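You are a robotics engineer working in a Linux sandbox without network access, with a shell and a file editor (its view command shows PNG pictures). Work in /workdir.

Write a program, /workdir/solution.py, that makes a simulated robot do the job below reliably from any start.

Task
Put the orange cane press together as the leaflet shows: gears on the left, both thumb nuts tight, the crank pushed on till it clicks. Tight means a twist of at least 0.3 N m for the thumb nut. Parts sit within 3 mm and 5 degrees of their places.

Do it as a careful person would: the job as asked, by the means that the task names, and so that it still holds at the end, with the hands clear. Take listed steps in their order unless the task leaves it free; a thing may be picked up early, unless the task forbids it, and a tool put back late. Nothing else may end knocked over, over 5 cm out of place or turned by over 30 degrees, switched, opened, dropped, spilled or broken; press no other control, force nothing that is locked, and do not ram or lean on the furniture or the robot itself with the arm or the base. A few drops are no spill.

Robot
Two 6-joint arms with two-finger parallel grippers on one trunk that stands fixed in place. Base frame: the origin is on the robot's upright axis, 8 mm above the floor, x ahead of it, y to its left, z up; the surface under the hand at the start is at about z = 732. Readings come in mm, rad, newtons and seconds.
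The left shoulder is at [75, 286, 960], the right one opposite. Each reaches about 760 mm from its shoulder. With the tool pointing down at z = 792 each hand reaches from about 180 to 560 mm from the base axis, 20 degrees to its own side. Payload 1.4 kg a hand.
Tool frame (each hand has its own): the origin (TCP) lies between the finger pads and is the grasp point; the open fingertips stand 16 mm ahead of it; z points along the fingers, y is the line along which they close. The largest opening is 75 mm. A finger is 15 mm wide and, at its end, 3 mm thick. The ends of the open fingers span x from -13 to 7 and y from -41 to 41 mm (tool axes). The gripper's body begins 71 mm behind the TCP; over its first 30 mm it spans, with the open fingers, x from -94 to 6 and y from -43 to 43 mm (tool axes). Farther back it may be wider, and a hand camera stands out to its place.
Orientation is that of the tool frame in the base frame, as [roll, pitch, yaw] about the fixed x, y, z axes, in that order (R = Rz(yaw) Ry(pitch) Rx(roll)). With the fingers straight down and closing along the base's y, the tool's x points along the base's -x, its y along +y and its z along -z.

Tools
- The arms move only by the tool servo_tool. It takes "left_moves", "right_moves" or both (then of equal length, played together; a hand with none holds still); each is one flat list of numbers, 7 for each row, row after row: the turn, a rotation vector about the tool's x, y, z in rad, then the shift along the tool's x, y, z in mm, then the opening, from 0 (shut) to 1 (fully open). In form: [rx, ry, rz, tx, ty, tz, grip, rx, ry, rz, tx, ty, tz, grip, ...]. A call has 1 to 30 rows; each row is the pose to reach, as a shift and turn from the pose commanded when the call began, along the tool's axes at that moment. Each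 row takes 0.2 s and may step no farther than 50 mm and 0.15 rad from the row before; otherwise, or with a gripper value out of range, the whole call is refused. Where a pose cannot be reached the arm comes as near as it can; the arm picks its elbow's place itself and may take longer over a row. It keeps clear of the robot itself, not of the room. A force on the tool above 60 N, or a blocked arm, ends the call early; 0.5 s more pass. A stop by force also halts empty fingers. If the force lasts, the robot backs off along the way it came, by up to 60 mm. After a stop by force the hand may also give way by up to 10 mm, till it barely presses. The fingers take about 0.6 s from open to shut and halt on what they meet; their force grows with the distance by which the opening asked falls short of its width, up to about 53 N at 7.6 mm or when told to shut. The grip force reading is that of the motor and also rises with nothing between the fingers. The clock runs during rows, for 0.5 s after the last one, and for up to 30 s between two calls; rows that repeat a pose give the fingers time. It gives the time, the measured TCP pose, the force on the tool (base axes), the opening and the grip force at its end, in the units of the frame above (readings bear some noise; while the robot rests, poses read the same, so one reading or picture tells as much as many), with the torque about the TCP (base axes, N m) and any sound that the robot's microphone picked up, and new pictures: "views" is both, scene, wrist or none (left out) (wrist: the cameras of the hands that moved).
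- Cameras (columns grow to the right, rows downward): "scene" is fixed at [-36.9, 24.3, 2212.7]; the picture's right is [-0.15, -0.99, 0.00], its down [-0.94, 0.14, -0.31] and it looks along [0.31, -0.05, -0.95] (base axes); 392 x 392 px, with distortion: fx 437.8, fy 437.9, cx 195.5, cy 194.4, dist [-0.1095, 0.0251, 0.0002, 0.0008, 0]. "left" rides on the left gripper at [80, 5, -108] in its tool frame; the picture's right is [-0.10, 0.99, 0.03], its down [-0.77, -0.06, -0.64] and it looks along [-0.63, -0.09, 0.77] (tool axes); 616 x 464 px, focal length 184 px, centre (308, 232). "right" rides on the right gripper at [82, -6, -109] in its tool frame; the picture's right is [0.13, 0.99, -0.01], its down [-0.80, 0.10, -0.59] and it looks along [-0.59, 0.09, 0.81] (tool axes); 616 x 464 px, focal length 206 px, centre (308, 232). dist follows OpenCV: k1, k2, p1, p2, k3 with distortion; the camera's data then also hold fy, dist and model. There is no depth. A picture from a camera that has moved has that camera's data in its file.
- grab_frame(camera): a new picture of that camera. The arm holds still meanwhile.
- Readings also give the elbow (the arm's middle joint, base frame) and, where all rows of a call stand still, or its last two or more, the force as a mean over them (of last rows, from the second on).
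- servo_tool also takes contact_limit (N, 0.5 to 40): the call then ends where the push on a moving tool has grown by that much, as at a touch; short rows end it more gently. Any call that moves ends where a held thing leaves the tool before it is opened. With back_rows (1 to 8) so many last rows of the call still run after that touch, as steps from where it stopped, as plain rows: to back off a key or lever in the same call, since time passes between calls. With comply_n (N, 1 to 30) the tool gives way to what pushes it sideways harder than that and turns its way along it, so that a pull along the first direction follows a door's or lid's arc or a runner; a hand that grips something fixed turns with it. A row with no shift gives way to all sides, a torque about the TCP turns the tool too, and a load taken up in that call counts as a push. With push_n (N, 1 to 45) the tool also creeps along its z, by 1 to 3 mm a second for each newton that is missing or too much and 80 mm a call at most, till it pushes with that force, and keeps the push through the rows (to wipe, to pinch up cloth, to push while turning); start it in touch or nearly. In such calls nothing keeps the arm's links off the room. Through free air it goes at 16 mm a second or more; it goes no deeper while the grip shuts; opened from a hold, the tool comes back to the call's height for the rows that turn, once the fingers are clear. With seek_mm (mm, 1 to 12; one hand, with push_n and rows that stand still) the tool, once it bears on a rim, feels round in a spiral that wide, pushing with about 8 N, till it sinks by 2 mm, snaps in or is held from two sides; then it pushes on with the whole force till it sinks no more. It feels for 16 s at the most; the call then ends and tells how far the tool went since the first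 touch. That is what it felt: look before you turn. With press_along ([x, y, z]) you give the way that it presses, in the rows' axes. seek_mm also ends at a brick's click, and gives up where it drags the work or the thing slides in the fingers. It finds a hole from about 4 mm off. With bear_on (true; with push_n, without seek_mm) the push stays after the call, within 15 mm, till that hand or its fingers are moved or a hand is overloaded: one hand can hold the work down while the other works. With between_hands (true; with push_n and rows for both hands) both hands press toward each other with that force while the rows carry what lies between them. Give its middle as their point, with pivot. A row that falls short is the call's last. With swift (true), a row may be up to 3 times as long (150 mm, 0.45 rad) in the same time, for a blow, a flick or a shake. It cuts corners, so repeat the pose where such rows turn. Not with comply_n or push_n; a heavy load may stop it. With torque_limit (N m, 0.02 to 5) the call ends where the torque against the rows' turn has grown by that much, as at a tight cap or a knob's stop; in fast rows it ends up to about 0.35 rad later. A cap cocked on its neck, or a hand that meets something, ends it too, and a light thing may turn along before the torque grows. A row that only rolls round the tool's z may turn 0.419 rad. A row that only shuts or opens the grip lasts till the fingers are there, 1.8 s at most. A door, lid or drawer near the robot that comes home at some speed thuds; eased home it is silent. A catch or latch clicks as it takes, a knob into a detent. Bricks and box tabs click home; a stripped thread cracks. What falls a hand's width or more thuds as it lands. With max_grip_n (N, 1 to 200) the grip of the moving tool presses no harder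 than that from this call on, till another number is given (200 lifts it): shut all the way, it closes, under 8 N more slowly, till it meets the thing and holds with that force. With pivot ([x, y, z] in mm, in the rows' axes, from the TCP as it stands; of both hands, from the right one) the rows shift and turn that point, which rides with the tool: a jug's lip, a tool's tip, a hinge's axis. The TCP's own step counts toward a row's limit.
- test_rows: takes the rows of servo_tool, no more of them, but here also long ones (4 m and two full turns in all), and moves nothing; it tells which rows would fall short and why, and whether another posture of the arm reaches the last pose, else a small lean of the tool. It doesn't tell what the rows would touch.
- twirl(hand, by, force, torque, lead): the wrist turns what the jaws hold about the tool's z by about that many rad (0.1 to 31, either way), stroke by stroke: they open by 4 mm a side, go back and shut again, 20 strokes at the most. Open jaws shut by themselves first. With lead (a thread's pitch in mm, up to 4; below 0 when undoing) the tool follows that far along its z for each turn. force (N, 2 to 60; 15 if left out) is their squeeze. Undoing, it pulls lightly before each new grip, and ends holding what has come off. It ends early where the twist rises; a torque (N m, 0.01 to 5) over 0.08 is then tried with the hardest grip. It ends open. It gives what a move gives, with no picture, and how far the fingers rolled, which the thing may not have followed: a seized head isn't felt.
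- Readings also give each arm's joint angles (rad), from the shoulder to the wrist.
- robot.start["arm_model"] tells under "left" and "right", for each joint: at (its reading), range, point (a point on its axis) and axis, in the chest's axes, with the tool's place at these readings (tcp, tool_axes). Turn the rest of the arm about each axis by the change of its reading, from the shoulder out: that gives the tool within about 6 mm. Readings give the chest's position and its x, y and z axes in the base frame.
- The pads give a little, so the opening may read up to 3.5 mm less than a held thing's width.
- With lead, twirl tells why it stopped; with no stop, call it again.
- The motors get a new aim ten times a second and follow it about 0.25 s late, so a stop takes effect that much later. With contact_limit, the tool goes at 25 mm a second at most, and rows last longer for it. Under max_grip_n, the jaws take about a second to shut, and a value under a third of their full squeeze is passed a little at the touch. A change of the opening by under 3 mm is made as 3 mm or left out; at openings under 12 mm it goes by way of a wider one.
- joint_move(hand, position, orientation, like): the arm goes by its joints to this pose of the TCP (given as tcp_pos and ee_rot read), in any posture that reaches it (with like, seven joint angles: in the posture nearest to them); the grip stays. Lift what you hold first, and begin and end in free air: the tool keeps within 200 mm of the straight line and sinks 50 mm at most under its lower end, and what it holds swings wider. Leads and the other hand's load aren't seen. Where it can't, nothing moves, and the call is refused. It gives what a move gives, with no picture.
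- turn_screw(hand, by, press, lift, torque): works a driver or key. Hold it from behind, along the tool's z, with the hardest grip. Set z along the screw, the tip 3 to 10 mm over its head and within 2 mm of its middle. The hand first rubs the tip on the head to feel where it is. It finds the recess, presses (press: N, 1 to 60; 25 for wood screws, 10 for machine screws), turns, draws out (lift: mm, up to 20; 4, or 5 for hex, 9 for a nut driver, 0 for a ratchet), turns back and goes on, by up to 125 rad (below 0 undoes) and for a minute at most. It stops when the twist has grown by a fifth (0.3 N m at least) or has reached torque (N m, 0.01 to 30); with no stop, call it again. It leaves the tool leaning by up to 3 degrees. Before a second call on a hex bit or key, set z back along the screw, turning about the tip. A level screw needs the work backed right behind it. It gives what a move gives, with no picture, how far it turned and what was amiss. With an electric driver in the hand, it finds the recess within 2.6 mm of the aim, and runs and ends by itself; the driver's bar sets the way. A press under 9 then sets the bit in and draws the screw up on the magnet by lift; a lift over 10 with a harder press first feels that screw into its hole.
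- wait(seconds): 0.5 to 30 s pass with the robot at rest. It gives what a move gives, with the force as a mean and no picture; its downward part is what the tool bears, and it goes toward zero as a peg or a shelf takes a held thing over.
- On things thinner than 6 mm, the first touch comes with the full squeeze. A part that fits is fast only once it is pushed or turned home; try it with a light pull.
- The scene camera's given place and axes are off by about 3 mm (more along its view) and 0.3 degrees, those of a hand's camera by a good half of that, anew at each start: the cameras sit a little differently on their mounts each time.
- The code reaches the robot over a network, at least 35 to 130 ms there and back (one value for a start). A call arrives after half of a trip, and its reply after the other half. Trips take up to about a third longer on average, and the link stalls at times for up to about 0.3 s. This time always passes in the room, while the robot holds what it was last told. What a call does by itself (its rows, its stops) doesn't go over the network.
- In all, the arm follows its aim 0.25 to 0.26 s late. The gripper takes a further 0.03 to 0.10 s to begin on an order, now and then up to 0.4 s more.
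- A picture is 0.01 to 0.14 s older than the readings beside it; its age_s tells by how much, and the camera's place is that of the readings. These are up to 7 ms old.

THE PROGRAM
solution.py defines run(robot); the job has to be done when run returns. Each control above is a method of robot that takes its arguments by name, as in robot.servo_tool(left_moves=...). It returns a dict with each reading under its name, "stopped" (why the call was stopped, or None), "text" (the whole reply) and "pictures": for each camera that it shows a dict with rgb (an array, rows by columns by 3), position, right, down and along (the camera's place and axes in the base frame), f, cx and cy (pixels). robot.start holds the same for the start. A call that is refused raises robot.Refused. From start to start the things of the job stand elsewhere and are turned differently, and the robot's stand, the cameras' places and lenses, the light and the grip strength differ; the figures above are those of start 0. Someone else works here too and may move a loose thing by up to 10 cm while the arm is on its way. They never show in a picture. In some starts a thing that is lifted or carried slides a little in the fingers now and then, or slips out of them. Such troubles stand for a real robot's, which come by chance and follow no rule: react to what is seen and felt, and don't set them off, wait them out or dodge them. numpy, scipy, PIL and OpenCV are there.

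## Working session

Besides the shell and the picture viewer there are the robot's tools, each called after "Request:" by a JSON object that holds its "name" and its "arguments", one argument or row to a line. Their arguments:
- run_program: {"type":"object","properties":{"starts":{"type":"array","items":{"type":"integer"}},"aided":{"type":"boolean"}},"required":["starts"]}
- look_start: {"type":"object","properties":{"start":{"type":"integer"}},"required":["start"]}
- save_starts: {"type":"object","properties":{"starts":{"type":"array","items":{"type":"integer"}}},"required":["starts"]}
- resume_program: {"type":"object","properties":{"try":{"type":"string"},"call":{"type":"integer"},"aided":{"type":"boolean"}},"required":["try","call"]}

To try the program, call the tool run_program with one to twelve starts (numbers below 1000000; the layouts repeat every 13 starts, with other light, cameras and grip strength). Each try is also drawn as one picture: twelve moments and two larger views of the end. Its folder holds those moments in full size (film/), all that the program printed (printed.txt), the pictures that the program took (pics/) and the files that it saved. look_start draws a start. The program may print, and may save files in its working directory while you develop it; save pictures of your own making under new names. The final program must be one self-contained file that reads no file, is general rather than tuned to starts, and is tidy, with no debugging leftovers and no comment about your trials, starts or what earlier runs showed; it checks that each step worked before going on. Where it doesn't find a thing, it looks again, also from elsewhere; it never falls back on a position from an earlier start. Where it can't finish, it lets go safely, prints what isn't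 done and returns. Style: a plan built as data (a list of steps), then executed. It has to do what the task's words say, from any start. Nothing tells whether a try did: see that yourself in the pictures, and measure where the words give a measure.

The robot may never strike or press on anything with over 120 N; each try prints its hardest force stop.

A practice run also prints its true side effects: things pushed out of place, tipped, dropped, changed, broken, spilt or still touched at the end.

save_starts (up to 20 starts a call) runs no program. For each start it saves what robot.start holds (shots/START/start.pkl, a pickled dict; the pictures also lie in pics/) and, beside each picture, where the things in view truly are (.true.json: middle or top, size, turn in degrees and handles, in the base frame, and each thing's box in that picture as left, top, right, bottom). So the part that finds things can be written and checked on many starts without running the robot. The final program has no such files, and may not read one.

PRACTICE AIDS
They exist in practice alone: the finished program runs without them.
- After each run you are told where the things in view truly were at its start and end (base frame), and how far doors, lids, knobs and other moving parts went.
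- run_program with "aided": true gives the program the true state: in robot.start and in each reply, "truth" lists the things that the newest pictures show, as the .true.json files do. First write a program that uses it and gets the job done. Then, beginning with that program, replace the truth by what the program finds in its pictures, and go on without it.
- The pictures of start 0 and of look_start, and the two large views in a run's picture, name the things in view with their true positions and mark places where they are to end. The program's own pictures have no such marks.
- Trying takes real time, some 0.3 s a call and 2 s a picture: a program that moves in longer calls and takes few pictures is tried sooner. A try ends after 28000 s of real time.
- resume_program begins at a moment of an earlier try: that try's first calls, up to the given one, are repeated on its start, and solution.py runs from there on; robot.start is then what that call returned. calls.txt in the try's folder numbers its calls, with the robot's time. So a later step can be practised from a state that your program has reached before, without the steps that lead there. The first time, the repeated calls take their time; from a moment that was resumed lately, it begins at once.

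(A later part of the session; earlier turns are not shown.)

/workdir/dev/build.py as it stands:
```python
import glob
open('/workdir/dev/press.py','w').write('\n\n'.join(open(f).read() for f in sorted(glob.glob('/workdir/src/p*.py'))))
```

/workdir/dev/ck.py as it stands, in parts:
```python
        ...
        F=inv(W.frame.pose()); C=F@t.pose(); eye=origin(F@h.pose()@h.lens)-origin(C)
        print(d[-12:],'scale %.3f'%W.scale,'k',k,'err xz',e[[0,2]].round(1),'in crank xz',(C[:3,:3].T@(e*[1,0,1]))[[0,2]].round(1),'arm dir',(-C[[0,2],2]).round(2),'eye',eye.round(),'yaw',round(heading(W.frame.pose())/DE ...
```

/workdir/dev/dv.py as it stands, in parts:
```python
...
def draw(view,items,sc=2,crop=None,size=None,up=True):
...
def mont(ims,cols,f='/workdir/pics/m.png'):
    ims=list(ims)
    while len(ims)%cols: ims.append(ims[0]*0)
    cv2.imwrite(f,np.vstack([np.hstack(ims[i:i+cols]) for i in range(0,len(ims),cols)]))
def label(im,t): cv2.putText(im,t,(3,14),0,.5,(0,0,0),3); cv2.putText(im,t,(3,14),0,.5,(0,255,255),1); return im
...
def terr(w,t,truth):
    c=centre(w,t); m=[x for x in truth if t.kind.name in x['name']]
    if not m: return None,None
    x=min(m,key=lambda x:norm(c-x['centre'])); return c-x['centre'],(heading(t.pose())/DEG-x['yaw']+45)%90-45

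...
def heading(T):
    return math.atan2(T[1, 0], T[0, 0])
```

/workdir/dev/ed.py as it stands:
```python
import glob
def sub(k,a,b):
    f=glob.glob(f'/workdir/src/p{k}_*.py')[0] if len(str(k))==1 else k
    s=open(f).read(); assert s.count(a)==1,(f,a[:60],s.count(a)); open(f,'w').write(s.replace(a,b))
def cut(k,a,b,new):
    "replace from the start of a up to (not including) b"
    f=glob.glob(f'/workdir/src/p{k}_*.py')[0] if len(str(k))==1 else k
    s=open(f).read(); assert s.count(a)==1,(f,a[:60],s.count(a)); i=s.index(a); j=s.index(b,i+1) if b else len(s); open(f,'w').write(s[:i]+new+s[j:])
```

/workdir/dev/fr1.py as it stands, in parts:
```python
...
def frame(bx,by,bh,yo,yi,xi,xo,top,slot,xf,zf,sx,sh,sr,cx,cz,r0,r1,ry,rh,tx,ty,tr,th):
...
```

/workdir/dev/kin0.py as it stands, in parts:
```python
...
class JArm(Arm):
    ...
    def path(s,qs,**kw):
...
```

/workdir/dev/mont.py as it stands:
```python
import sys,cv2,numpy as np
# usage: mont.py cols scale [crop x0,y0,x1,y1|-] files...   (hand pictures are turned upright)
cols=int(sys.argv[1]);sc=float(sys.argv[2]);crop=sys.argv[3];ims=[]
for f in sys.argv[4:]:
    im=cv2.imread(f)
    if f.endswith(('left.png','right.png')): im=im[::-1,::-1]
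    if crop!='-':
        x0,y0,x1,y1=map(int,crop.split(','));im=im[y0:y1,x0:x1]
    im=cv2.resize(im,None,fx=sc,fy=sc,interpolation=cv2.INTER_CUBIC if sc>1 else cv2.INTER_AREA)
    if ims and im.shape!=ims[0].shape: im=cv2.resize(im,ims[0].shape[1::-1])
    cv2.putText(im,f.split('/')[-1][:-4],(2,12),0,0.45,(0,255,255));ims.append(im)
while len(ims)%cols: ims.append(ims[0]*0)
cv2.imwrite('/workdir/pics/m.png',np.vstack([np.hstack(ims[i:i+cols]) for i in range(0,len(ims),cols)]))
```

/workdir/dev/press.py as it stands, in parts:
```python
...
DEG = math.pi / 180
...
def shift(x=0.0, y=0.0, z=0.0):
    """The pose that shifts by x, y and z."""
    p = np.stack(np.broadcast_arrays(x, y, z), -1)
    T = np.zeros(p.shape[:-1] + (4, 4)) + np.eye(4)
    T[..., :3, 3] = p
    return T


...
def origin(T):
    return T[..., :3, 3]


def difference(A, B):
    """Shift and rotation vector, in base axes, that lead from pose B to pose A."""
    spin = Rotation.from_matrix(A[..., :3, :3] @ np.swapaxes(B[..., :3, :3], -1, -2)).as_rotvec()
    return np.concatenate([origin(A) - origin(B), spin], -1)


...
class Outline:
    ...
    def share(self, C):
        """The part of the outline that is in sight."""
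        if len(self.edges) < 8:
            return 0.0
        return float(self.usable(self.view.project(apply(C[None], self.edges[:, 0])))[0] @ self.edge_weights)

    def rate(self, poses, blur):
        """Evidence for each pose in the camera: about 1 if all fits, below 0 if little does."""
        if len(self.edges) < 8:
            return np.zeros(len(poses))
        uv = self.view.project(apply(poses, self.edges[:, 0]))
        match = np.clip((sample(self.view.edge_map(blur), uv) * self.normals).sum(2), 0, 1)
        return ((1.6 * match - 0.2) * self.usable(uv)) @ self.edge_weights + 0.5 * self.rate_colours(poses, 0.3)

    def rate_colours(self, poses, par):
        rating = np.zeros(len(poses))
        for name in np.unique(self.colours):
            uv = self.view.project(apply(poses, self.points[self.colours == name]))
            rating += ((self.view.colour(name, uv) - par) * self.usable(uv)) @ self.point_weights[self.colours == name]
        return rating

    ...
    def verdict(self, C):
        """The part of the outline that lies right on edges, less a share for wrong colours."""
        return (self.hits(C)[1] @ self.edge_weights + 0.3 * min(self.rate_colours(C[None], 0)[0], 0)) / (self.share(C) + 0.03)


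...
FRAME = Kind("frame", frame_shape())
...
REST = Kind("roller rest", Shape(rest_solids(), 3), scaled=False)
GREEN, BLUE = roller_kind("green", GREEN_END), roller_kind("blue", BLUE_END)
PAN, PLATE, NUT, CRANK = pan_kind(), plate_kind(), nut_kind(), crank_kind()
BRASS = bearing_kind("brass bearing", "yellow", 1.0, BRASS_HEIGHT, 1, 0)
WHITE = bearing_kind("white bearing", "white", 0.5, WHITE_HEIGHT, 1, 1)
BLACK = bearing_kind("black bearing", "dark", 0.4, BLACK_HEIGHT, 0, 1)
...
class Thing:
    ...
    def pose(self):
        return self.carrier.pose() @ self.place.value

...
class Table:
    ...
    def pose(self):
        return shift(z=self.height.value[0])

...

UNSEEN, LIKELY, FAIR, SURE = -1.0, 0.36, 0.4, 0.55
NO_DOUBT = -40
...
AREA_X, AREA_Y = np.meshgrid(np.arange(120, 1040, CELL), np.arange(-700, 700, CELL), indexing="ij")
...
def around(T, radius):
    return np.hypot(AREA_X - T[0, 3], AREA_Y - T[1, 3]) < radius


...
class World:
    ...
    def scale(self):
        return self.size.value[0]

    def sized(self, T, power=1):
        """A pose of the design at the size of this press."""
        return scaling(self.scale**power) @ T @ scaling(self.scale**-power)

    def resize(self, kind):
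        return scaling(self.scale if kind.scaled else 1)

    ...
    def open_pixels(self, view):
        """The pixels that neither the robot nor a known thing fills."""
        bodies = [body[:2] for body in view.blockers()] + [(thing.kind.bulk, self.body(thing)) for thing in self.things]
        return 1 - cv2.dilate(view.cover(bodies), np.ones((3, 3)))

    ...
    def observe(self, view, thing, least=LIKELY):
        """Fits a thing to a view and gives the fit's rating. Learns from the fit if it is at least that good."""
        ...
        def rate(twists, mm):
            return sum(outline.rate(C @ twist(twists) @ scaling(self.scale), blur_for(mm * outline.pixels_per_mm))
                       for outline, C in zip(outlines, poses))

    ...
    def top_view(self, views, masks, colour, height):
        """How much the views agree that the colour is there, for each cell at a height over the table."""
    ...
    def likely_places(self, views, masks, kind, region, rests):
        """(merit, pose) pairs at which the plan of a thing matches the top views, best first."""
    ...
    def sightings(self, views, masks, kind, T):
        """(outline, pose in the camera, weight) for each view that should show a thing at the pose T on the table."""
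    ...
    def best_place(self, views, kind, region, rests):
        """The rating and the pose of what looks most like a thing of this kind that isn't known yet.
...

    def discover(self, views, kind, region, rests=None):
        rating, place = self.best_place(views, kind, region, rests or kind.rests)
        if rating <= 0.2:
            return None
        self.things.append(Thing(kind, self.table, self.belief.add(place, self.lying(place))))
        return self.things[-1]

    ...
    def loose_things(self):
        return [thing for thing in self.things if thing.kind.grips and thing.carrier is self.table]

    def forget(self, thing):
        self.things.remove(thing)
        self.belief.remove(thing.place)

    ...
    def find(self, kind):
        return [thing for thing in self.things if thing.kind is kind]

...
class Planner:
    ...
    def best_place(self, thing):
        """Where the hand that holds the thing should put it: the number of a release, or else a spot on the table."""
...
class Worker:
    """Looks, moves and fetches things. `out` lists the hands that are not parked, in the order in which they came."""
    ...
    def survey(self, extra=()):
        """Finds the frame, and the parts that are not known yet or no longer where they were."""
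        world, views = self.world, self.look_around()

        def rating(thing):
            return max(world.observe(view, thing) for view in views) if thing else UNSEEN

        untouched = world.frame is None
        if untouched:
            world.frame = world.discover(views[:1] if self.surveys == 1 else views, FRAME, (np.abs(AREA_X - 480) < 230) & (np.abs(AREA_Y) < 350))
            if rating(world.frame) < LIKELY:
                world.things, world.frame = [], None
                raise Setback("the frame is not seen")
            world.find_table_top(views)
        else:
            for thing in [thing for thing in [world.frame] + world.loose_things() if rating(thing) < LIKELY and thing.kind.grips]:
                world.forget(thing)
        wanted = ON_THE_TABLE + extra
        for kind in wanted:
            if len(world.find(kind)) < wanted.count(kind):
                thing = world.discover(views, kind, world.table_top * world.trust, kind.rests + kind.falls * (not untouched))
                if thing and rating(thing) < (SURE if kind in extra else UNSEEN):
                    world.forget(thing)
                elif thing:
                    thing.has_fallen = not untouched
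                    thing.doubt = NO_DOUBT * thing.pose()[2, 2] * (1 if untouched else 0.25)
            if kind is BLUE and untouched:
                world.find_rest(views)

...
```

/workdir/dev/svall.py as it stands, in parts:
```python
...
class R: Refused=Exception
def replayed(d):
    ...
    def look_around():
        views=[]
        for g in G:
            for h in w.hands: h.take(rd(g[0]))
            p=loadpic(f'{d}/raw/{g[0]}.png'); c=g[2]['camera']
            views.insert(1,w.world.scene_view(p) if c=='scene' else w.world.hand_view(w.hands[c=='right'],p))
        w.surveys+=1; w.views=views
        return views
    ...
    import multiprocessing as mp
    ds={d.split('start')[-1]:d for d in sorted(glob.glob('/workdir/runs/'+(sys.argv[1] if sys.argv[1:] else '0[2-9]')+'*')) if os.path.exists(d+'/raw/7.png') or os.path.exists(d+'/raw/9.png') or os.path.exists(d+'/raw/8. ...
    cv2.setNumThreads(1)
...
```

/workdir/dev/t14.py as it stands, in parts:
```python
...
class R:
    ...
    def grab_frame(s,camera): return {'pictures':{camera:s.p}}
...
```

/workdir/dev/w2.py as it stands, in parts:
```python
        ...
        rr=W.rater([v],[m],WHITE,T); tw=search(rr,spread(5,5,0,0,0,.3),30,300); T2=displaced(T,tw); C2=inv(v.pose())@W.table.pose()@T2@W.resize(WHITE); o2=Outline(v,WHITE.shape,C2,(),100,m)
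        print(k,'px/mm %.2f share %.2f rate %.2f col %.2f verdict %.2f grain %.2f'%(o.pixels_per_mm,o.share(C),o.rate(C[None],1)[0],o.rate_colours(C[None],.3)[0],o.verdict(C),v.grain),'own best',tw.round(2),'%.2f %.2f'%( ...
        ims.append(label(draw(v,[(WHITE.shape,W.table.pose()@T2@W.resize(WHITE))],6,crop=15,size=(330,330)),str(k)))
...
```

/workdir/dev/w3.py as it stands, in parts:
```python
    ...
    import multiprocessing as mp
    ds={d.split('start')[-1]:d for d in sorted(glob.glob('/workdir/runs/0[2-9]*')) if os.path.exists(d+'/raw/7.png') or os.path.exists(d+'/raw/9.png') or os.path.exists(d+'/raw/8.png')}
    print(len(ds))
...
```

```bash
cd /workdir/dev; for i in $(seq 100); do grep -q '^done' sv.out && break; sleep 5; done; sed 's/_start/ /; s/ bearing//' sv.out | tr '\n' ';'
```

```text
020 130  16  no truth min white 0.48;033 131  16   min blue gear roller 0.62;033 132  16   min blue gear roller 0.57;033 136  16   min blue gear roller 0.56;039 142  16   min blue gear roller 0.55;037 133  16 ['black[638. 296.]', 'brass bearing[697. 156.]', 'white bearing[518. 344.]', 'white bearing[412. 273.]']  min white bearing 0.47;037 134  16 ['thumb nut[239. -38.]']  min thumb nut 0.24;037 135  16   min white 0.53;036 141  16   min white 0.53;037 137  16   min blue gear roller 0.54;037 138  16   min white 0.51;037 139  16   min green gear roller 0.49;039 144  16   min blue gear roller 0.61;038 145  16   min white 0.53;039 147  16   min blue gear roller 0.58;038 149  16   min white 0.57;039 150  16   min white 0.48;039 151  16   min white 0.51;038 152  16   min white 0.51;038 153  16   min blue gear roller 0.49;044 156  16   min white 0.58;044 159  16 ['black[639. 296.]', 'brass bearing[698. 156.]', 'white bearing[520. 345.]', 'white bearing[412. 274.]']  min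 green gear roller 0.58;043 161  16   min white 0.43;055 167  16   min white 0.56;043 168  16   min white 0.33;044 173  16   min white 0.56;055 158  16   min brass 0.63;044 202 (the frame is not seen)  16   min white 0.53;044 203  16   min blue gear roller 0.59;044 205  16   min blue gear roller 0.60;055 209  16   min blue gear roller 0.65;045 210  16   min brass 0.62;045 213  16   min white 0.51;045 214  16   min blue gear roller 0.51;045 217  16   min white 0.57;045 218  16   min blue gear roller 0.52;045 219  16   min white 0.58;045 220  16   min white 0.52;055 222  16   min blue gear roller 0.53;049 223  16   min brass 0.59;049 230  16   min blue gear roller 0.54;049 232  16   min white 0.53;049 233  16   min white 0.58;049 234  16   min blue gear roller 0.50;049 240  16   min blue gear roller 0.53;049 244  16   min brass 0.60;052 250  16   min white 0.50;055 251  16   min blue gear roller 0.58;052 252  16   min blue gear roller 0.58;055 253  16   min blue gear roller 0.52;052 254  14 ['black[508. 250.]', 'black bearing[357. 312.]']  min black bearing 0.52;052 255  16   min white 0.54;052 256  16   min white 0.55;052 257  16   min blue gear roller 0.53;057 302  16 ['black[639. 299.]', 'brass bearing[698. 158.]', 'white bearing[519. 347.]']  min white bearing 0.38;done;
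```

```bash
cd /workdir/dev; mkdir -p /tmp/old && cp solution_056.py /tmp/old/press.py && cp dv.py svall.py /tmp/old/ && cat > /tmp/few.py <<'E'
import sys; sys.path.insert(0,'.')
from svall import *
for d in sys.argv[1:]:
    w,truth=replayed('/workdir/runs/'+d); W=w.world
    try: w.survey()
    except Setback as e: print(e); w.survey()
    print(d,len(W.things),'scale %.3f'%W.scale,origin(W.frame.pose()).round(),[(t.kind.name[:5],origin(t.pose())[:2].round().tolist(),terr(W,t,truth)[0][:2].round().tolist(),round(max(W.observe(v,t,9) for v in w.views),2)) for t in W.loose_things() if t.kind in(NUT,WHITE,BLACK,BRASS)])
    print('   truth',sorted({(x['name'][:5],*np.round(x['centre'][:2]).tolist()) for x in truth if x['name'][:5] in('thumb','white','brass')}))
E
(cd /tmp/old; python3 /tmp/few.py 037_start134 052_start254 044_start202 | sed 's/np.float64//g' > /tmp/o.txt) & python3 /tmp/few.py 037_start134 052_start254 044_start202| sed 's/np.float64//g'; wait; echo OLD; grep -v truth /tmp/o.txt
```

```text
037_start134 16 scale 0.934 [352.  59. 739.] [('thumb', [232.0, 162.0], [-1.0, 1.0], (0.84)), ('thumb', [239.0, -38.0], [24.0, -75.0], (0.24)), ('black', [436.0, 241.0], [-1.0, -1.0], (0.78)), ('black', [370.0, 389.0], [-0.0, -0.0], (0.68)), ('brass', [562.0, 361.0], [0.0, -1.0], (0.7)), ('brass', [244.0, -29.0], [-1.0, 1.0], (0.65)), ('white', [457.0, 44.0], [-2.0, 0.0], (0.65)), ('white', [475.0, 310.0], [0.0, -1.0], (0.65))]
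   truth [('brass', 245.0, -30.0), ('brass', 562.0, 362.0), ('thumb', 215.0, 37.0), ('thumb', 233.0, 161.0), ('white', 459.0, 44.0), ('white', 475.0, 311.0)]
052_start254 16 scale 0.935 [ 399. -157.  735.] [('thumb', [262.0, -116.0], [-10.0, 7.0], (0.86)), ('thumb', [349.0, -7.0], [-9.0, 11.0], (0.85)), ('black', [359.0, 321.0], [-16.0, 32.0], (0.61)), ('black', [512.0, 246.0], [-9.0, 18.0], (0.76)), ('brass', [302.0, -168.0], [-8.0, 8.0], (0.68)), ('brass', [448.0, 65.0], [-7.0, 15.0], (0.64)), ('white', [305.0, -276.0], [-4.0, 6.0], (0.66)), ('white', [260.0, 302.0], [-21.0, 28.0], (0.49))]
   truth [('brass', 310.0, -176.0), ('brass', 455.0, 50.0), ('thumb', 272.0, -123.0), ('thumb', 358.0, -18.0), ('white', 281.0, 274.0), ('white', 309.0, -282.0)]
the frame is not seen
044_start202 16 scale 0.931 [ 398. -168.  732.] [('thumb', [268.0, -124.0], [-4.0, -1.0], (0.87)), ('thumb', [354.0, -18.0], [-4.0, -1.0], (0.84)), ('black', [520.0, 228.0], [-1.0, 0.0], (0.72)), ('black', [372.0, 289.0], [-3.0, 0.0], (0.66)), ('brass', [453.0, 49.0], [-2.0, -1.0], (0.66)), ('brass', [306.0, -177.0], [-4.0, -1.0], (0.65)), ('white', [305.0, -284.0], [-4.0, -2.0], (0.68)), ('white', [278.0, 274.0], [-3.0, 0.0], (0.53))]
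   truth [('brass', 310.0, -176.0), ('brass', 455.0, 50.0), ('thumb', 272.0, -123.0), ('thumb', 358.0, -17.0), ('white', 281.0, 274.0), ('white', 309.0, -282.0)]
OLD
037_start134 15 scale 0.933 [352.  59. 740.] [('thumb', [232.0, 162.0], [-1.0, 1.0], (0.84)), ('black', [436.0, 241.0], [-1.0, -1.0], (0.78)), ('black', [370.0, 389.0], [-0.0, -0.0], (0.67)), ('brass', [562.0, 361.0], [-0.0, -1.0], (0.71)), ('brass', [243.0, -29.0], [-2.0, 1.0], (0.68)), ('white', [457.0, 44.0], [-2.0, 0.0], (0.64)), ('white', [475.0, 310.0], [-0.0, -1.0], (0.65))]
the frame is not seen
052_start254 16 scale 0.929 [ 398. -168.  737.] [('thumb', [268.0, -124.0], [-4.0, -1.0], (0.86)), ('thumb', [354.0, -19.0], [-4.0, -1.0], (0.88)), ('black', [518.0, 228.0], [-3.0, -0.0], (0.76)), ('black', [372.0, 290.0], [-3.0, 1.0], (0.75)), ('brass', [306.0, -177.0], [-4.0, -1.0], (0.7)), ('brass', [452.0, 49.0], [-3.0, -1.0], (0.71)), ('white', [305.0, -284.0], [-4.0, -2.0], (0.66)), ('white', [274.0, 274.0], [-7.0, 0.0], (0.64))]
the frame is not seen
044_start202 16 scale 0.929 [ 397. -167.  732.] [('thumb', [267.0, -123.0], [-5.0, 0.0], (0.86)), ('thumb', [354.0, -17.0], [-4.0, -0.0], (0.84)), ('black', [519.0, 229.0], [-2.0, 1.0], (0.69)), ('black', [371.0, 290.0], [-4.0, 1.0], (0.66)), ('brass', [452.0, 50.0], [-3.0, 0.0], (0.66)), ('brass', [305.0, -175.0], [-5.0, 1.0], (0.65)), ('white', [304.0, -282.0], [-5.0, 1.0], (0.68)), ('white', [276.0, 276.0], [-5.0, 2.0], (0.54))]
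```

```bash
cd /workdir/dev; cat > w6.py <<'E'
from svall import *
ims=[]
w,truth=replayed('/workdir/runs/037_start134'); W=w.world; w.survey()
views=w.views; masks=[W.open_pixels(v) for v in views]
def show(a,t): return label(cv2.resize(np.ascontiguousarray(np.dstack([np.clip(255*a,0,255).astype(np.uint8)]*3)[::-1,::-1]),(450,330)),t)
ims=[show(W.table_top*W.trust*.5+around(shift(215,37),10)*.5,'top'),show(W.top_view(views,masks,'table',0),'table'),cv2.resize(views[0].rgb[30:320,:,::-1],(450,330))]
for d in('052_start254','044_start202'):
  for rep in range(3):
    w,truth=replayed('/workdir/runs/'+d); W=w.world; views=w.look_around()
    r,T=W.best_place(views[:1],FRAME,(np.abs(AREA_X - 480) < 230) & (np.abs(AREA_Y) < 350),FRAME.rests)
    W.frame=W.discover(views[:1],FRAME,(np.abs(AREA_X - 480) < 230) & (np.abs(AREA_Y) < 350))
    print(d,round(r,2),origin(T).round(),round(heading(T)/DEG),W.frame and [round(W.observe(v,W.frame),2).__float__() for v in views],W.scale.round(3),W.frame and origin(W.frame.pose()).round())
    if d[:3]=='052': ims.append(draw(views[0],[(FRAME.shape,W.table.pose()@T)],4,crop=40,size=(450,330)))
mont(ims,3)
E
python3 w6.py; grep survey ../runs/037_start134/log.txt | cut -c1-150
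```

```text
052_start254 0.24 [ 397. -140.   -0.] -56 [0.17, 0.57, 0.64, 0.73, 0.78, 0.7, 0.7, 0.71, 0.47] 0.93 [ 395. -164.  735.]
052_start254 0.25 [ 400. -140.   -0.] -25 [0.16, 0.58, 0.71, 0.74, 0.79, 0.69, 0.7, 0.71, 0.48] 0.924 [ 394. -160.  732.]
052_start254 0.21 [ 400. -134.    0.] -19 [0.05, 0.14, 0.13, 0.12, 0.21, 0.19, 0.14, 0.17, -1.0] 1.0 [ 398. -141.  738.]
044_start202 0.1 [ 463. -315.    0.] 24 None 1.0 None
044_start202 0.1 [ 454. -318.    0.] 30 None 1.0 None
044_start202 0.07 [ 453. -315.    0.] 31 None 1.0 None
  [6-27] survey scale 0.934 [352.  59. 739.] thumb[232 162] top p[587 158] green[ 360 -190] blue [ 423 -168] juice[253 246] black[436 241] black[370 3
```

View /workdir/pics/m.png

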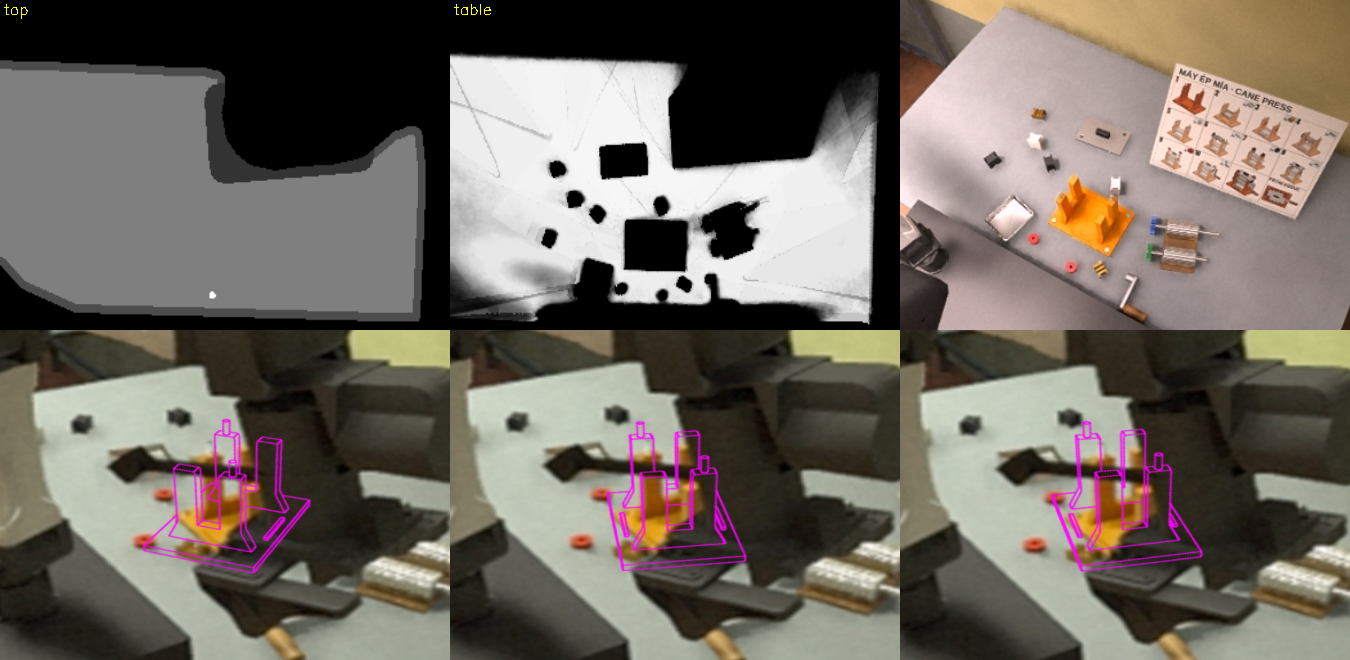

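```bash
cd /workdir/dev; cat > w7.py <<'E'
from svall import *
w,truth=replayed('/workdir/runs/037_start134'); W=w.world; w.survey()
for t in W.find(NUT)[1:]: W.forget(t)
views=w.views; masks=[W.open_pixels(v) for v in views]
print([(round(m,2),origin(T)[:2]) for m,T in W.likely_places(views,masks,NUT,W.table_top*W.trust,NUT.rests)[:3]])
r,T=W.best_place(views,NUT,around(shift(215,37),30),NUT.rests); ims=[]; print(r,origin(T))
for k,(v,m) in enumerate(zip(views,masks)):
    for o,C,wt in W.sightings([v],[m],NUT,T):
        print(k,'px/mm %.2f share %.2f rate %.2f col %.2f verdict %.2f'%(o.pixels_per_mm,o.share(C),o.rate(C[None],1)[0],o.rate_colours(C[None],.3)[0],o.verdict(C)))
        ims.append(label(draw(v,[(NUT.shape,W.table.pose()@T@W.resize(NUT))],6,crop=25,size=(250,250)),str(k)))
mont(ims,5)
E
cat > w8.py <<'E'
from svall import *
ds={d.split('start')[-1]:d for d in sorted(glob.glob('/workdir/runs/0[2-9]*')) if any(os.path.exists(d+f'/raw/{k}.png') for k in (7,8,9))}
o=[]
for n,d in ds.items():
    try: w,truth=replayed(d)
    except Exception: continue
    W=w.world; views=w.look_around()
    r,T=W.best_place(views[:1],FRAME,(np.abs(AREA_X - 480) < 230) & (np.abs(AREA_Y) < 350),FRAME.rests); o.append((round(float(r),2),int(n)%13))
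print(sorted(o))
E
python3 w8.py > w8.out & python3 w7.py; wait; cat w8.out
```

```text
[(np.float64(0.42), array([212.,  36.])), (np.float64(0.42), array([212.,  36.])), (np.float64(0.42), array([212.,  36.]))]
0.9481779653777586 [213.29  37.72   0.  ]
0 px/mm 0.35 share 1.00 rate 0.75 col 0.47 verdict 0.76
1 px/mm 0.50 share 1.00 rate -0.11 col -0.96 verdict 0.42
5 px/mm 0.64 share 1.00 rate 1.10 col 0.68 verdict 0.82
Still running in the background as job /tmp/bash_jobs.1000/048e627a2897 (pid 17803).
```

View /workdir/pics/m.png

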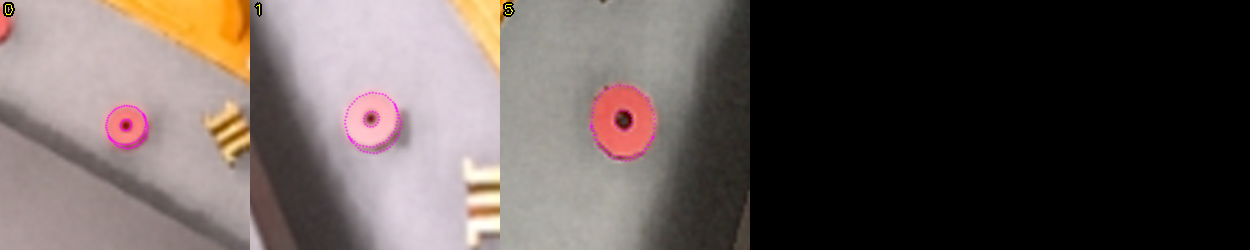

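```bash
top -bn1 | head -12; cat /workdir/dev/w8.out
```

```text
top - 09:43:58 up 22:56,  0 users,  load average: 4.11, 3.77, 2.95
Tasks: 81 total, 4 running, 77 sleep, 0 d-sleep, 0 stopped, 0 zombie
%Cpu(s):  0.1 us, 88.4 sy,  0.0 ni,  0.1 id,  8.5 wa,  0.0 hi,  1.3 si,  1.6 st 
MiB Mem :   3984.7 total,     84.2 free,   3900.6 used,     56.4 buff/cache     
MiB Swap:      0.0 total,      0.0 free,      0.0 used.     84.2 avail Mem 

  PID USER      PR  NI    VIRT    RES    SHR S  %CPU  %MEM     TIME+ COMMAND
   51 root      20   0       0      0      0 R 100.0   0.0  15:26.43 kswapd0
  444 root      20   0   32352  22608   1472 R 100.0   0.6  11:23.19 python3.13
17807 agent     20   0 4294680   3.7g    136 R 200.0  94.3   6:04.46 python3.13
17834 agent     20   0    8484   3192    936 R 100.0   0.1   0:40.35 top
  357 root       0 -20       0      0      0 I 100.0   0.0   0:34.12 kworker/1+
```

```bash
kill 17807; sleep 3; cd /workdir/dev; sed -i 's/^    W=w.world; views=w.look_around()/    import gc; gc.collect(); W=w.world; views=w.look_around()/' w8.py; timeout 500 python3 w8.py
```

```text
[(0.1, 7), (0.25, 7), (0.52, 7), (0.55, 5), (0.58, 7), (0.61, 10), (0.63, 1), (0.65, 2), (0.66, 1), (0.68, 2), (0.68, 8), (0.69, 0), (0.69, 0), (0.69, 9), (0.7, 4), (0.7, 10), (0.71, 9), (0.71, 10), (0.72, 2), (0.72, 4), (0.72, 10), (0.72, 12), (0.73, 1), (0.73, 2), (0.73, 3), (0.73, 12), (0.74, 0), (0.74, 3), (0.74, 4), (0.74, 6), (0.74, 8), (0.74, 9), (0.75, 6), (0.75, 8), (0.75, 10), (0.75, 11), (0.76, 4), (0.76, 11), (0.77, 2), (0.77, 3), (0.78, 3), (0.78, 6), (0.78, 9), (0.78, 11), (0.8, 1), (0.8, 5), (0.81, 5), (0.81, 9), (0.82, 6), (0.82, 12), (0.83, 8), (0.83, 11), (0.84, 12), (0.89, 5), (0.89, 6)]bash: kill: (17807) - No such process
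```

View /workdir/pics/m.png

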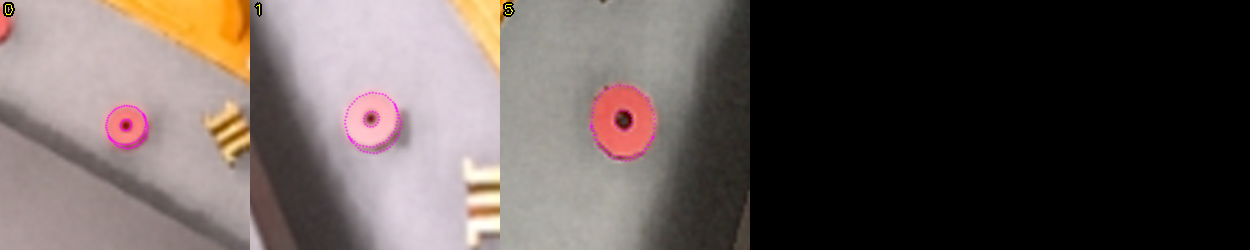

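```bash
cd /workdir/dev; python3 - <<'E'
from ed import *
sub(6,'UNSEEN, LIKELY, FAIR, SURE = -1.0, 0.36, 0.4, 0.55','UNSEEN, FAINT, LIKELY, FAIR, SURE = -1.0, 0.2, 0.36, 0.4, 0.55')
sub(6,'def discover(self, views, kind, region, rests=None):','def discover(self, views, kind, region, least=FAINT, rests=None):')
sub(6,'if rating <= 0.2:','if rating <= least:')
sub(9,'''            world.frame = world.discover(views[:1] if self.surveys == 1 else views, FRAME, (np.abs(AREA_X - 480) < 230) & (np.abs(AREA_Y) < 350))
''','''            ahead = (np.abs(AREA_X - 480) < 230) & (np.abs(AREA_Y) < 350)
            world.frame = (self.surveys == 1 and world.discover(views[:1], FRAME, ahead, FAIR)) or world.discover(views, FRAME, ahead)
''')
sub(9,'''        for kind in wanted:
''','''        for least, kind in itertools.product((FAIR, FAINT), wanted):
''')
sub(9,'world.table_top * world.trust, kind.rests','world.table_top * world.trust, least, kind.rests')
sub(9,'if kind is BLUE and untouched:','if kind is BLUE and untouched and not world.find(REST):')
sub(9,'''"""Finds the frame, and the parts that are not known yet or no longer where they were."""''','''"""Finds the frame, and the parts that are not known yet or no longer where they were, the clearer ones first."""''')
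E
grep -n "discover(" ../src/*.py; python3 build.py; sed -i 's/>22)\]/>27)]/' svall.py; (OPENBLAS_NUM_THREADS=1 nohup python3 svall.py > sv.out 2>&1; echo done >> sv.out) > /dev/null 2>&1 & sleep 560; wc -l sv.out
```

```text
../src/p6_world.py:212:        leaflet = self.discover(views, LEAFLET, (depth_in(1 - self.table_top) > 40) & far)
../src/p6_world.py:279:    def discover(self, views, kind, region, least=FAINT, rests=None):
../src/p9_work.py:55:            world.frame = (self.surveys == 1 and world.discover(views[:1], FRAME, ahead, FAIR)) or world.discover(views, FRAME, ahead)
../src/p9_work.py:66:                thing = world.discover(views, kind, world.table_top * world.trust, least, kind.rests + kind.falls * (not untouched))
46 sv.out
```

```bash
cd /workdir/dev; for i in $(seq 100); do grep -q '^done' sv.out && break; sleep 5; done; grep -c " 16   min" sv.out; grep -v " 16   min.* 0.[5-9]" sv.out
```

```text
54
020_start130  16  no truth min white bearing 0.48
037_start133  16   min white bearing 0.47
037_start139  16   min green gear roller 0.49
039_start150  16   min white bearing 0.48
038_start153  16   min blue gear roller 0.49
043_start161  16   min white bearing 0.43
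043_start168  16   min white bearing 0.33
057_start302  16   min white bearing 0.38
done
```

```bash
cd /workdir/runs/056_start305; sed -n 28,140p calls.txt | awk '{printf "%s:%s:%s ", $1,$2,substr($4,1,1)}'; echo; ls pics/*.png | sed 's#pics/##g; s/.png//' | sort -n | head -50 | tr '\n' ' '; ls film
```

```text
28:78.0:s 29:78.1:g 30:79.8:s 31:83.2:s 32:84.5:s 33:85.7:s 34:87.1:s 35:89.5:s 36:89.6:g 37:96.3:s 38:102.3:s 39:102.5:g 40:102.7:g 41:104.3:s 42:104.4:g 43:104.7:g 44:106.4:s 45:107.6:s 46:110.1:s 47:112.3:s 48:113.6:s 49:113.7:g 50:113.9:g 51:116.7:s 52:121.6:s 53:121.7:g 54:121.9:g 55:123.7:s 56:124.9:s 57:126.2:s 58:127.4:s 59:128.6:s 60:132.7:s 61:132.8:g 62:133.1:g 63:134.8:s 64:136.0:s 65:137.2:s 66:139.1:s 67:140.3:s 68:141.6:s 69:142.8:s 70:144.1:s 71:145.5:s 72:146.7:s 73:147.9:s 74:149.1:s 75:150.3:s 76:151.6:s 77:152.8:s 78:154.0:s 79:155.2:s 80:156.5:s 81:160.9:s 82:167.3:s 83:169.8:s 84:169.9:g 85:178.9:s 86:185.2:s 87:185.3:g 88:194.1:s 89:200.6:s 90:200.7:g 91:209.6:s 92:216.4:s 93:218.0:s 94:218.1:g 95:226.7:s 96:228.3:s 97:233.8:s 98:233.9:g 99:237.5:s 100:240.9:s 101:242.2:s 102:243.4:s 103:244.6:s 104:245.8:s 105:247.1:s 106:248.3:s 107:249.5:s 108:250.7:s 109:251.9:s 110:253.2:s 111:254.1:s 112:254.9:j 113:255.7:j 114:258.6:s 115:259.8:s 116:259.9:g 117:268.9:s 118:275.6:s 119:275.7:g 120:284.9:s 121:290.6:s 122:290.7:g 123:298.9:s 124:305.7:s 125:307.3:s 126:307.4:g 127:316.4:s 128:318.1:s 129:323.6:s 130:323.8:g 131:325.5:s 132:329.2:s 133:330.4:s 134:331.6:s 135:332.9:s 136:335.3:s 137:335.4:g 138:342.7:s 139:344.5:s 140:352.0:s 
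000_left 000_right 000_scene 009_scene 011_left 014_left 016_left 018_left 023_right 026_right 028_right 030_right 036_right 045_right 050_left 051_right 053_left 054_right 061_left 062_right 066_left 067_right 076_left 077_right 103_right 107_left 111_right 116_left 121_right 141_right 145_left 149_right 154_left 159_right 166_right 171_left 172_right 174_left 175_right 186_right 189_right 199_right 204_left 205_right 207_left 208_right 215_left 216_right 228_right 232_left 00_0s.png
01_78s.png
02_117s.png
03_194s.png
04_324s.png
05_510s.png
06_707s.png
07_976s.png
08_1207s.png
09_1483s.png
10_1732s.png
11_2072s.png
```

```bash
cd /workdir; cat > solution.py <<'E'
def run(robot):
    print([l for l in robot.start['text'].split('\n') if not l.startswith(('left','chest'))])
    for c in ('right','scene'): robot.grab_frame(camera=c)
E
```

```text
(no output)
```

Request:
{"name": "resume_program", "arguments": {
  "try": "056_start305",
  "call": 110,
  "aided": true
}}

```text
start 305: the program ran to its end; ended at 253 s after 2 calls; force stops 0; side effects: cp pan is still touched; cp frame is still touched; picture: runs/059_start305/film.png
truly, at the start (base frame, mm): juice pan middle [328.0, -7.0, 761.0], turned 1.0 degrees; brass bearing middle [438.0, -123.0, 760.0], turned 162.0 degrees; brass bearing middle [215.0, 49.0, 760.0], turned 63.0 degrees; white bearing middle [459.0, 190.0, 773.0], turned -150.0 degrees; white bearing middle [535.0, 99.0, 773.0], turned -27.0 degrees; black bearing middle [483.0, -219.0, 766.0], turned 139.0 degrees; black bearing middle [386.0, 227.0, 766.0], turned -26.0 degrees; green gear roller middle [672.0, -203.0, 784.0], turned -48.0 degrees; blue gear roller middle [733.0, -167.0, 784.0], turned -50.0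 degrees; top plate middle [607.0, 241.0, 764.0], turned 101.0 degrees; thumb nut middle [237.0, 156.0, 758.0], turned -132.0 degrees; thumb nut middle [345.0, 326.0, 758.0], turned 88.0 degrees; press crank middle [579.0, -331.0, 761.0], turned -119.0 degrees; roller rest middle [702.0, -185.0, 758.0], turned -49.0 degrees
truly, at the end (base frame, mm): juice pan middle [500.0, -45.0, 803.0], turned -48.0 degrees; brass bearing middle [438.0, -123.0, 760.0], turned 162.0 degrees; white bearing middle [459.0, 190.0, 773.0], turned -150.0 degrees; white bearing middle [535.0, 99.0, 773.0], turned -27.0 degrees; black bearing middle [483.0, -219.0, 766.0], turned 139.0 degrees; black bearing middle [386.0, 227.0, 766.0], turned -26.0 degrees; green gear roller middle [672.0, -203.0, 784.0], turned -48.0 degrees; blue gear roller middle [733.0, -167.0, 784.0], turned -50.0 degrees; top plate middle [607.0, 241.0, 764.0], turned 101.0 degrees; thumb nut middle [237.0, 156.0, 758.0], turned -132.0 degrees; thumb nut middle [345.0, 326.0, 758.0], turned 88.0 degrees; press crank middle [579.0, -331.0, 761.0], turned -119.0 degrees; roller rest middle [702.0, -185.0, 758.0], turned -49.0 degrees
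['clock: 253.2', 'right_tcp_pos: [457.6, -75.6, 785.5]', 'right_ee_rot: [2.618, 0.141, 2.218]', 'right_wrist_force: [-2.9, -2.8, 6.0]', 'right_mean force: [-3.22, -3.0, 5.95]', 'right_moment: [-0.12, -0.05, 0.13]', 'right_gripper_width: 8.1', 'right_finger_force: 50.2', 'right_joint angles: [0.422, 0.586, 0.0, 2.03, -0.016, 1.58, 1.306]', 'right_elbow: [211.2, -232.2, 1180.1]', "right joints allow a turn about the tool's z of: [0.698, -3.491]"]
```

```bash
cd /workdir; cp dev/solution_056.py solution.py; ls runs/059_start305/pics; cd runs/056_start305/pics; python3 /workdir/dev/mont.py 3 1.1 110,130,510,464 076_left.png 103_right.png 107_left.png 121_right.png $(ls ../../059_start305/pics/*right.png | tail -1) 145_left.png
```

```text
136_right.json
136_right.png
137_scene.json
137_scene.png
```

View /workdir/pics/m.png

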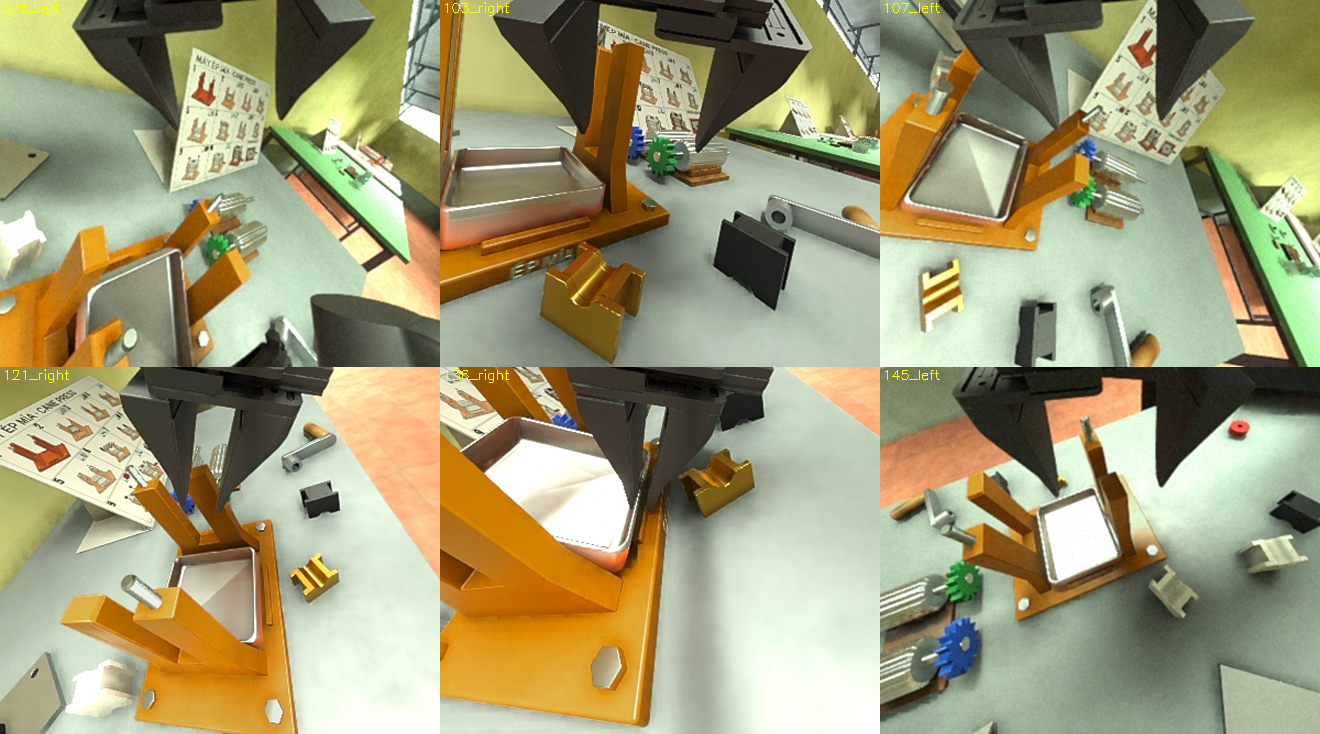

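```bash
cd /workdir; cat dev/pans2.py; cat > dev/cfg.py <<'E'
if not os.getcwd().endswith('302'): STEPS=[0]
def pre(w,P):
    ins=Worker.inspect
    def inspect(w,t,s):
        r=ins(w,t,s)
        if t.kind is PAN:
            x=[x for x in P.truth if 'pan' in x['name']]; print('PANCHECK',r,(difference(t.place.value,w.world.sized(s.seat))*np.repeat([1,1/DEG],3)).round(1),x and (x[0]['centre'],x[0]['yaw'],x[0]['tilt']),'frame yaw',round(heading(w.world.frame.pose())/DEG,1))
        return r
    Worker.inspect=inspect
E
printf "import sys; sys.path.insert(0,'/workdir/dev')\nfrom harness import run\n" > solution.py
```

```text
"pan inspections against the truth; the frame's place comes from a whole run of the same start"
from dv import *
import re
def truths(d):
    L,A=pickle.load(open(d+'/L.pkl','rb')); last={}; T={}
    for l in L:
        g={}
        for x in l[3].get('truth') or (): g.setdefault(x['name'],[]).append(x)
        if 'juice pan' in g and l[1]=='grab_frame': T[l[0]]=g['juice pan'][0]
        for k,v in g.items():
            if len(v)>=len(last.get(k,())): last[k]=v
    return last,T
for d in sorted(x for a in sys.argv[1:] for x in glob.glob(f'/workdir/runs/{a}*')):
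    _,T=truths(d)
    for e in sorted(glob.glob('/workdir/runs/*_start'+d.split('start')[-1])):
        if not os.path.exists(e+'/L.pkl'): continue
        last,_=truths(e)
        if 'top plate' in last and last['top plate'][0]['centre'][2]>850: break
    B=np.array([x['centre'] for k in last if 'bearing' in k for x in last[k]]); c=B.mean(0); u=np.linalg.svd((B-c)[:,:2])[2][0]; u*=np.sign(u[1]); R=np.array([[u[1],-u[0]],u]); yaw=math.atan2(-u[0],u[1])/DEG
    c=(c+np.mean([x['centre'] for x in last['thumb nut']],0))/2; tl=[]
    for b in re.split(r'\n\[\d+\] juice pan t=[^\n]*',open(d+'/log.txt').read().split('] left brass')[0]):
        m=re.findall(r'\[(\d+)\] tried (\S+) frame \S+ moved \[([^\]]*)\]',b)
        if not m or 'locate' not in b: tl=re.findall(r'tilt ([\d.]+)/',b); continue
        E=np.array([[float(v) for v in x[2].split()] for x in m]); p=T.get(int(m[0][0]))
        if p: print(d[-3:],m[0][0],*tl[-1:] or ['  - '],(R@(p['centre']-c)[:2]).round(1),round((p['yaw']-yaw+45)%90-45),'T',p['tilt'],'seen',np.median(E,0).round(1),'NG'*('did not get' in b)+'M'*('missed' in b)+'nudge'*('feel' in b)+'ok'*('check_seat' in b)); tl=[]
```

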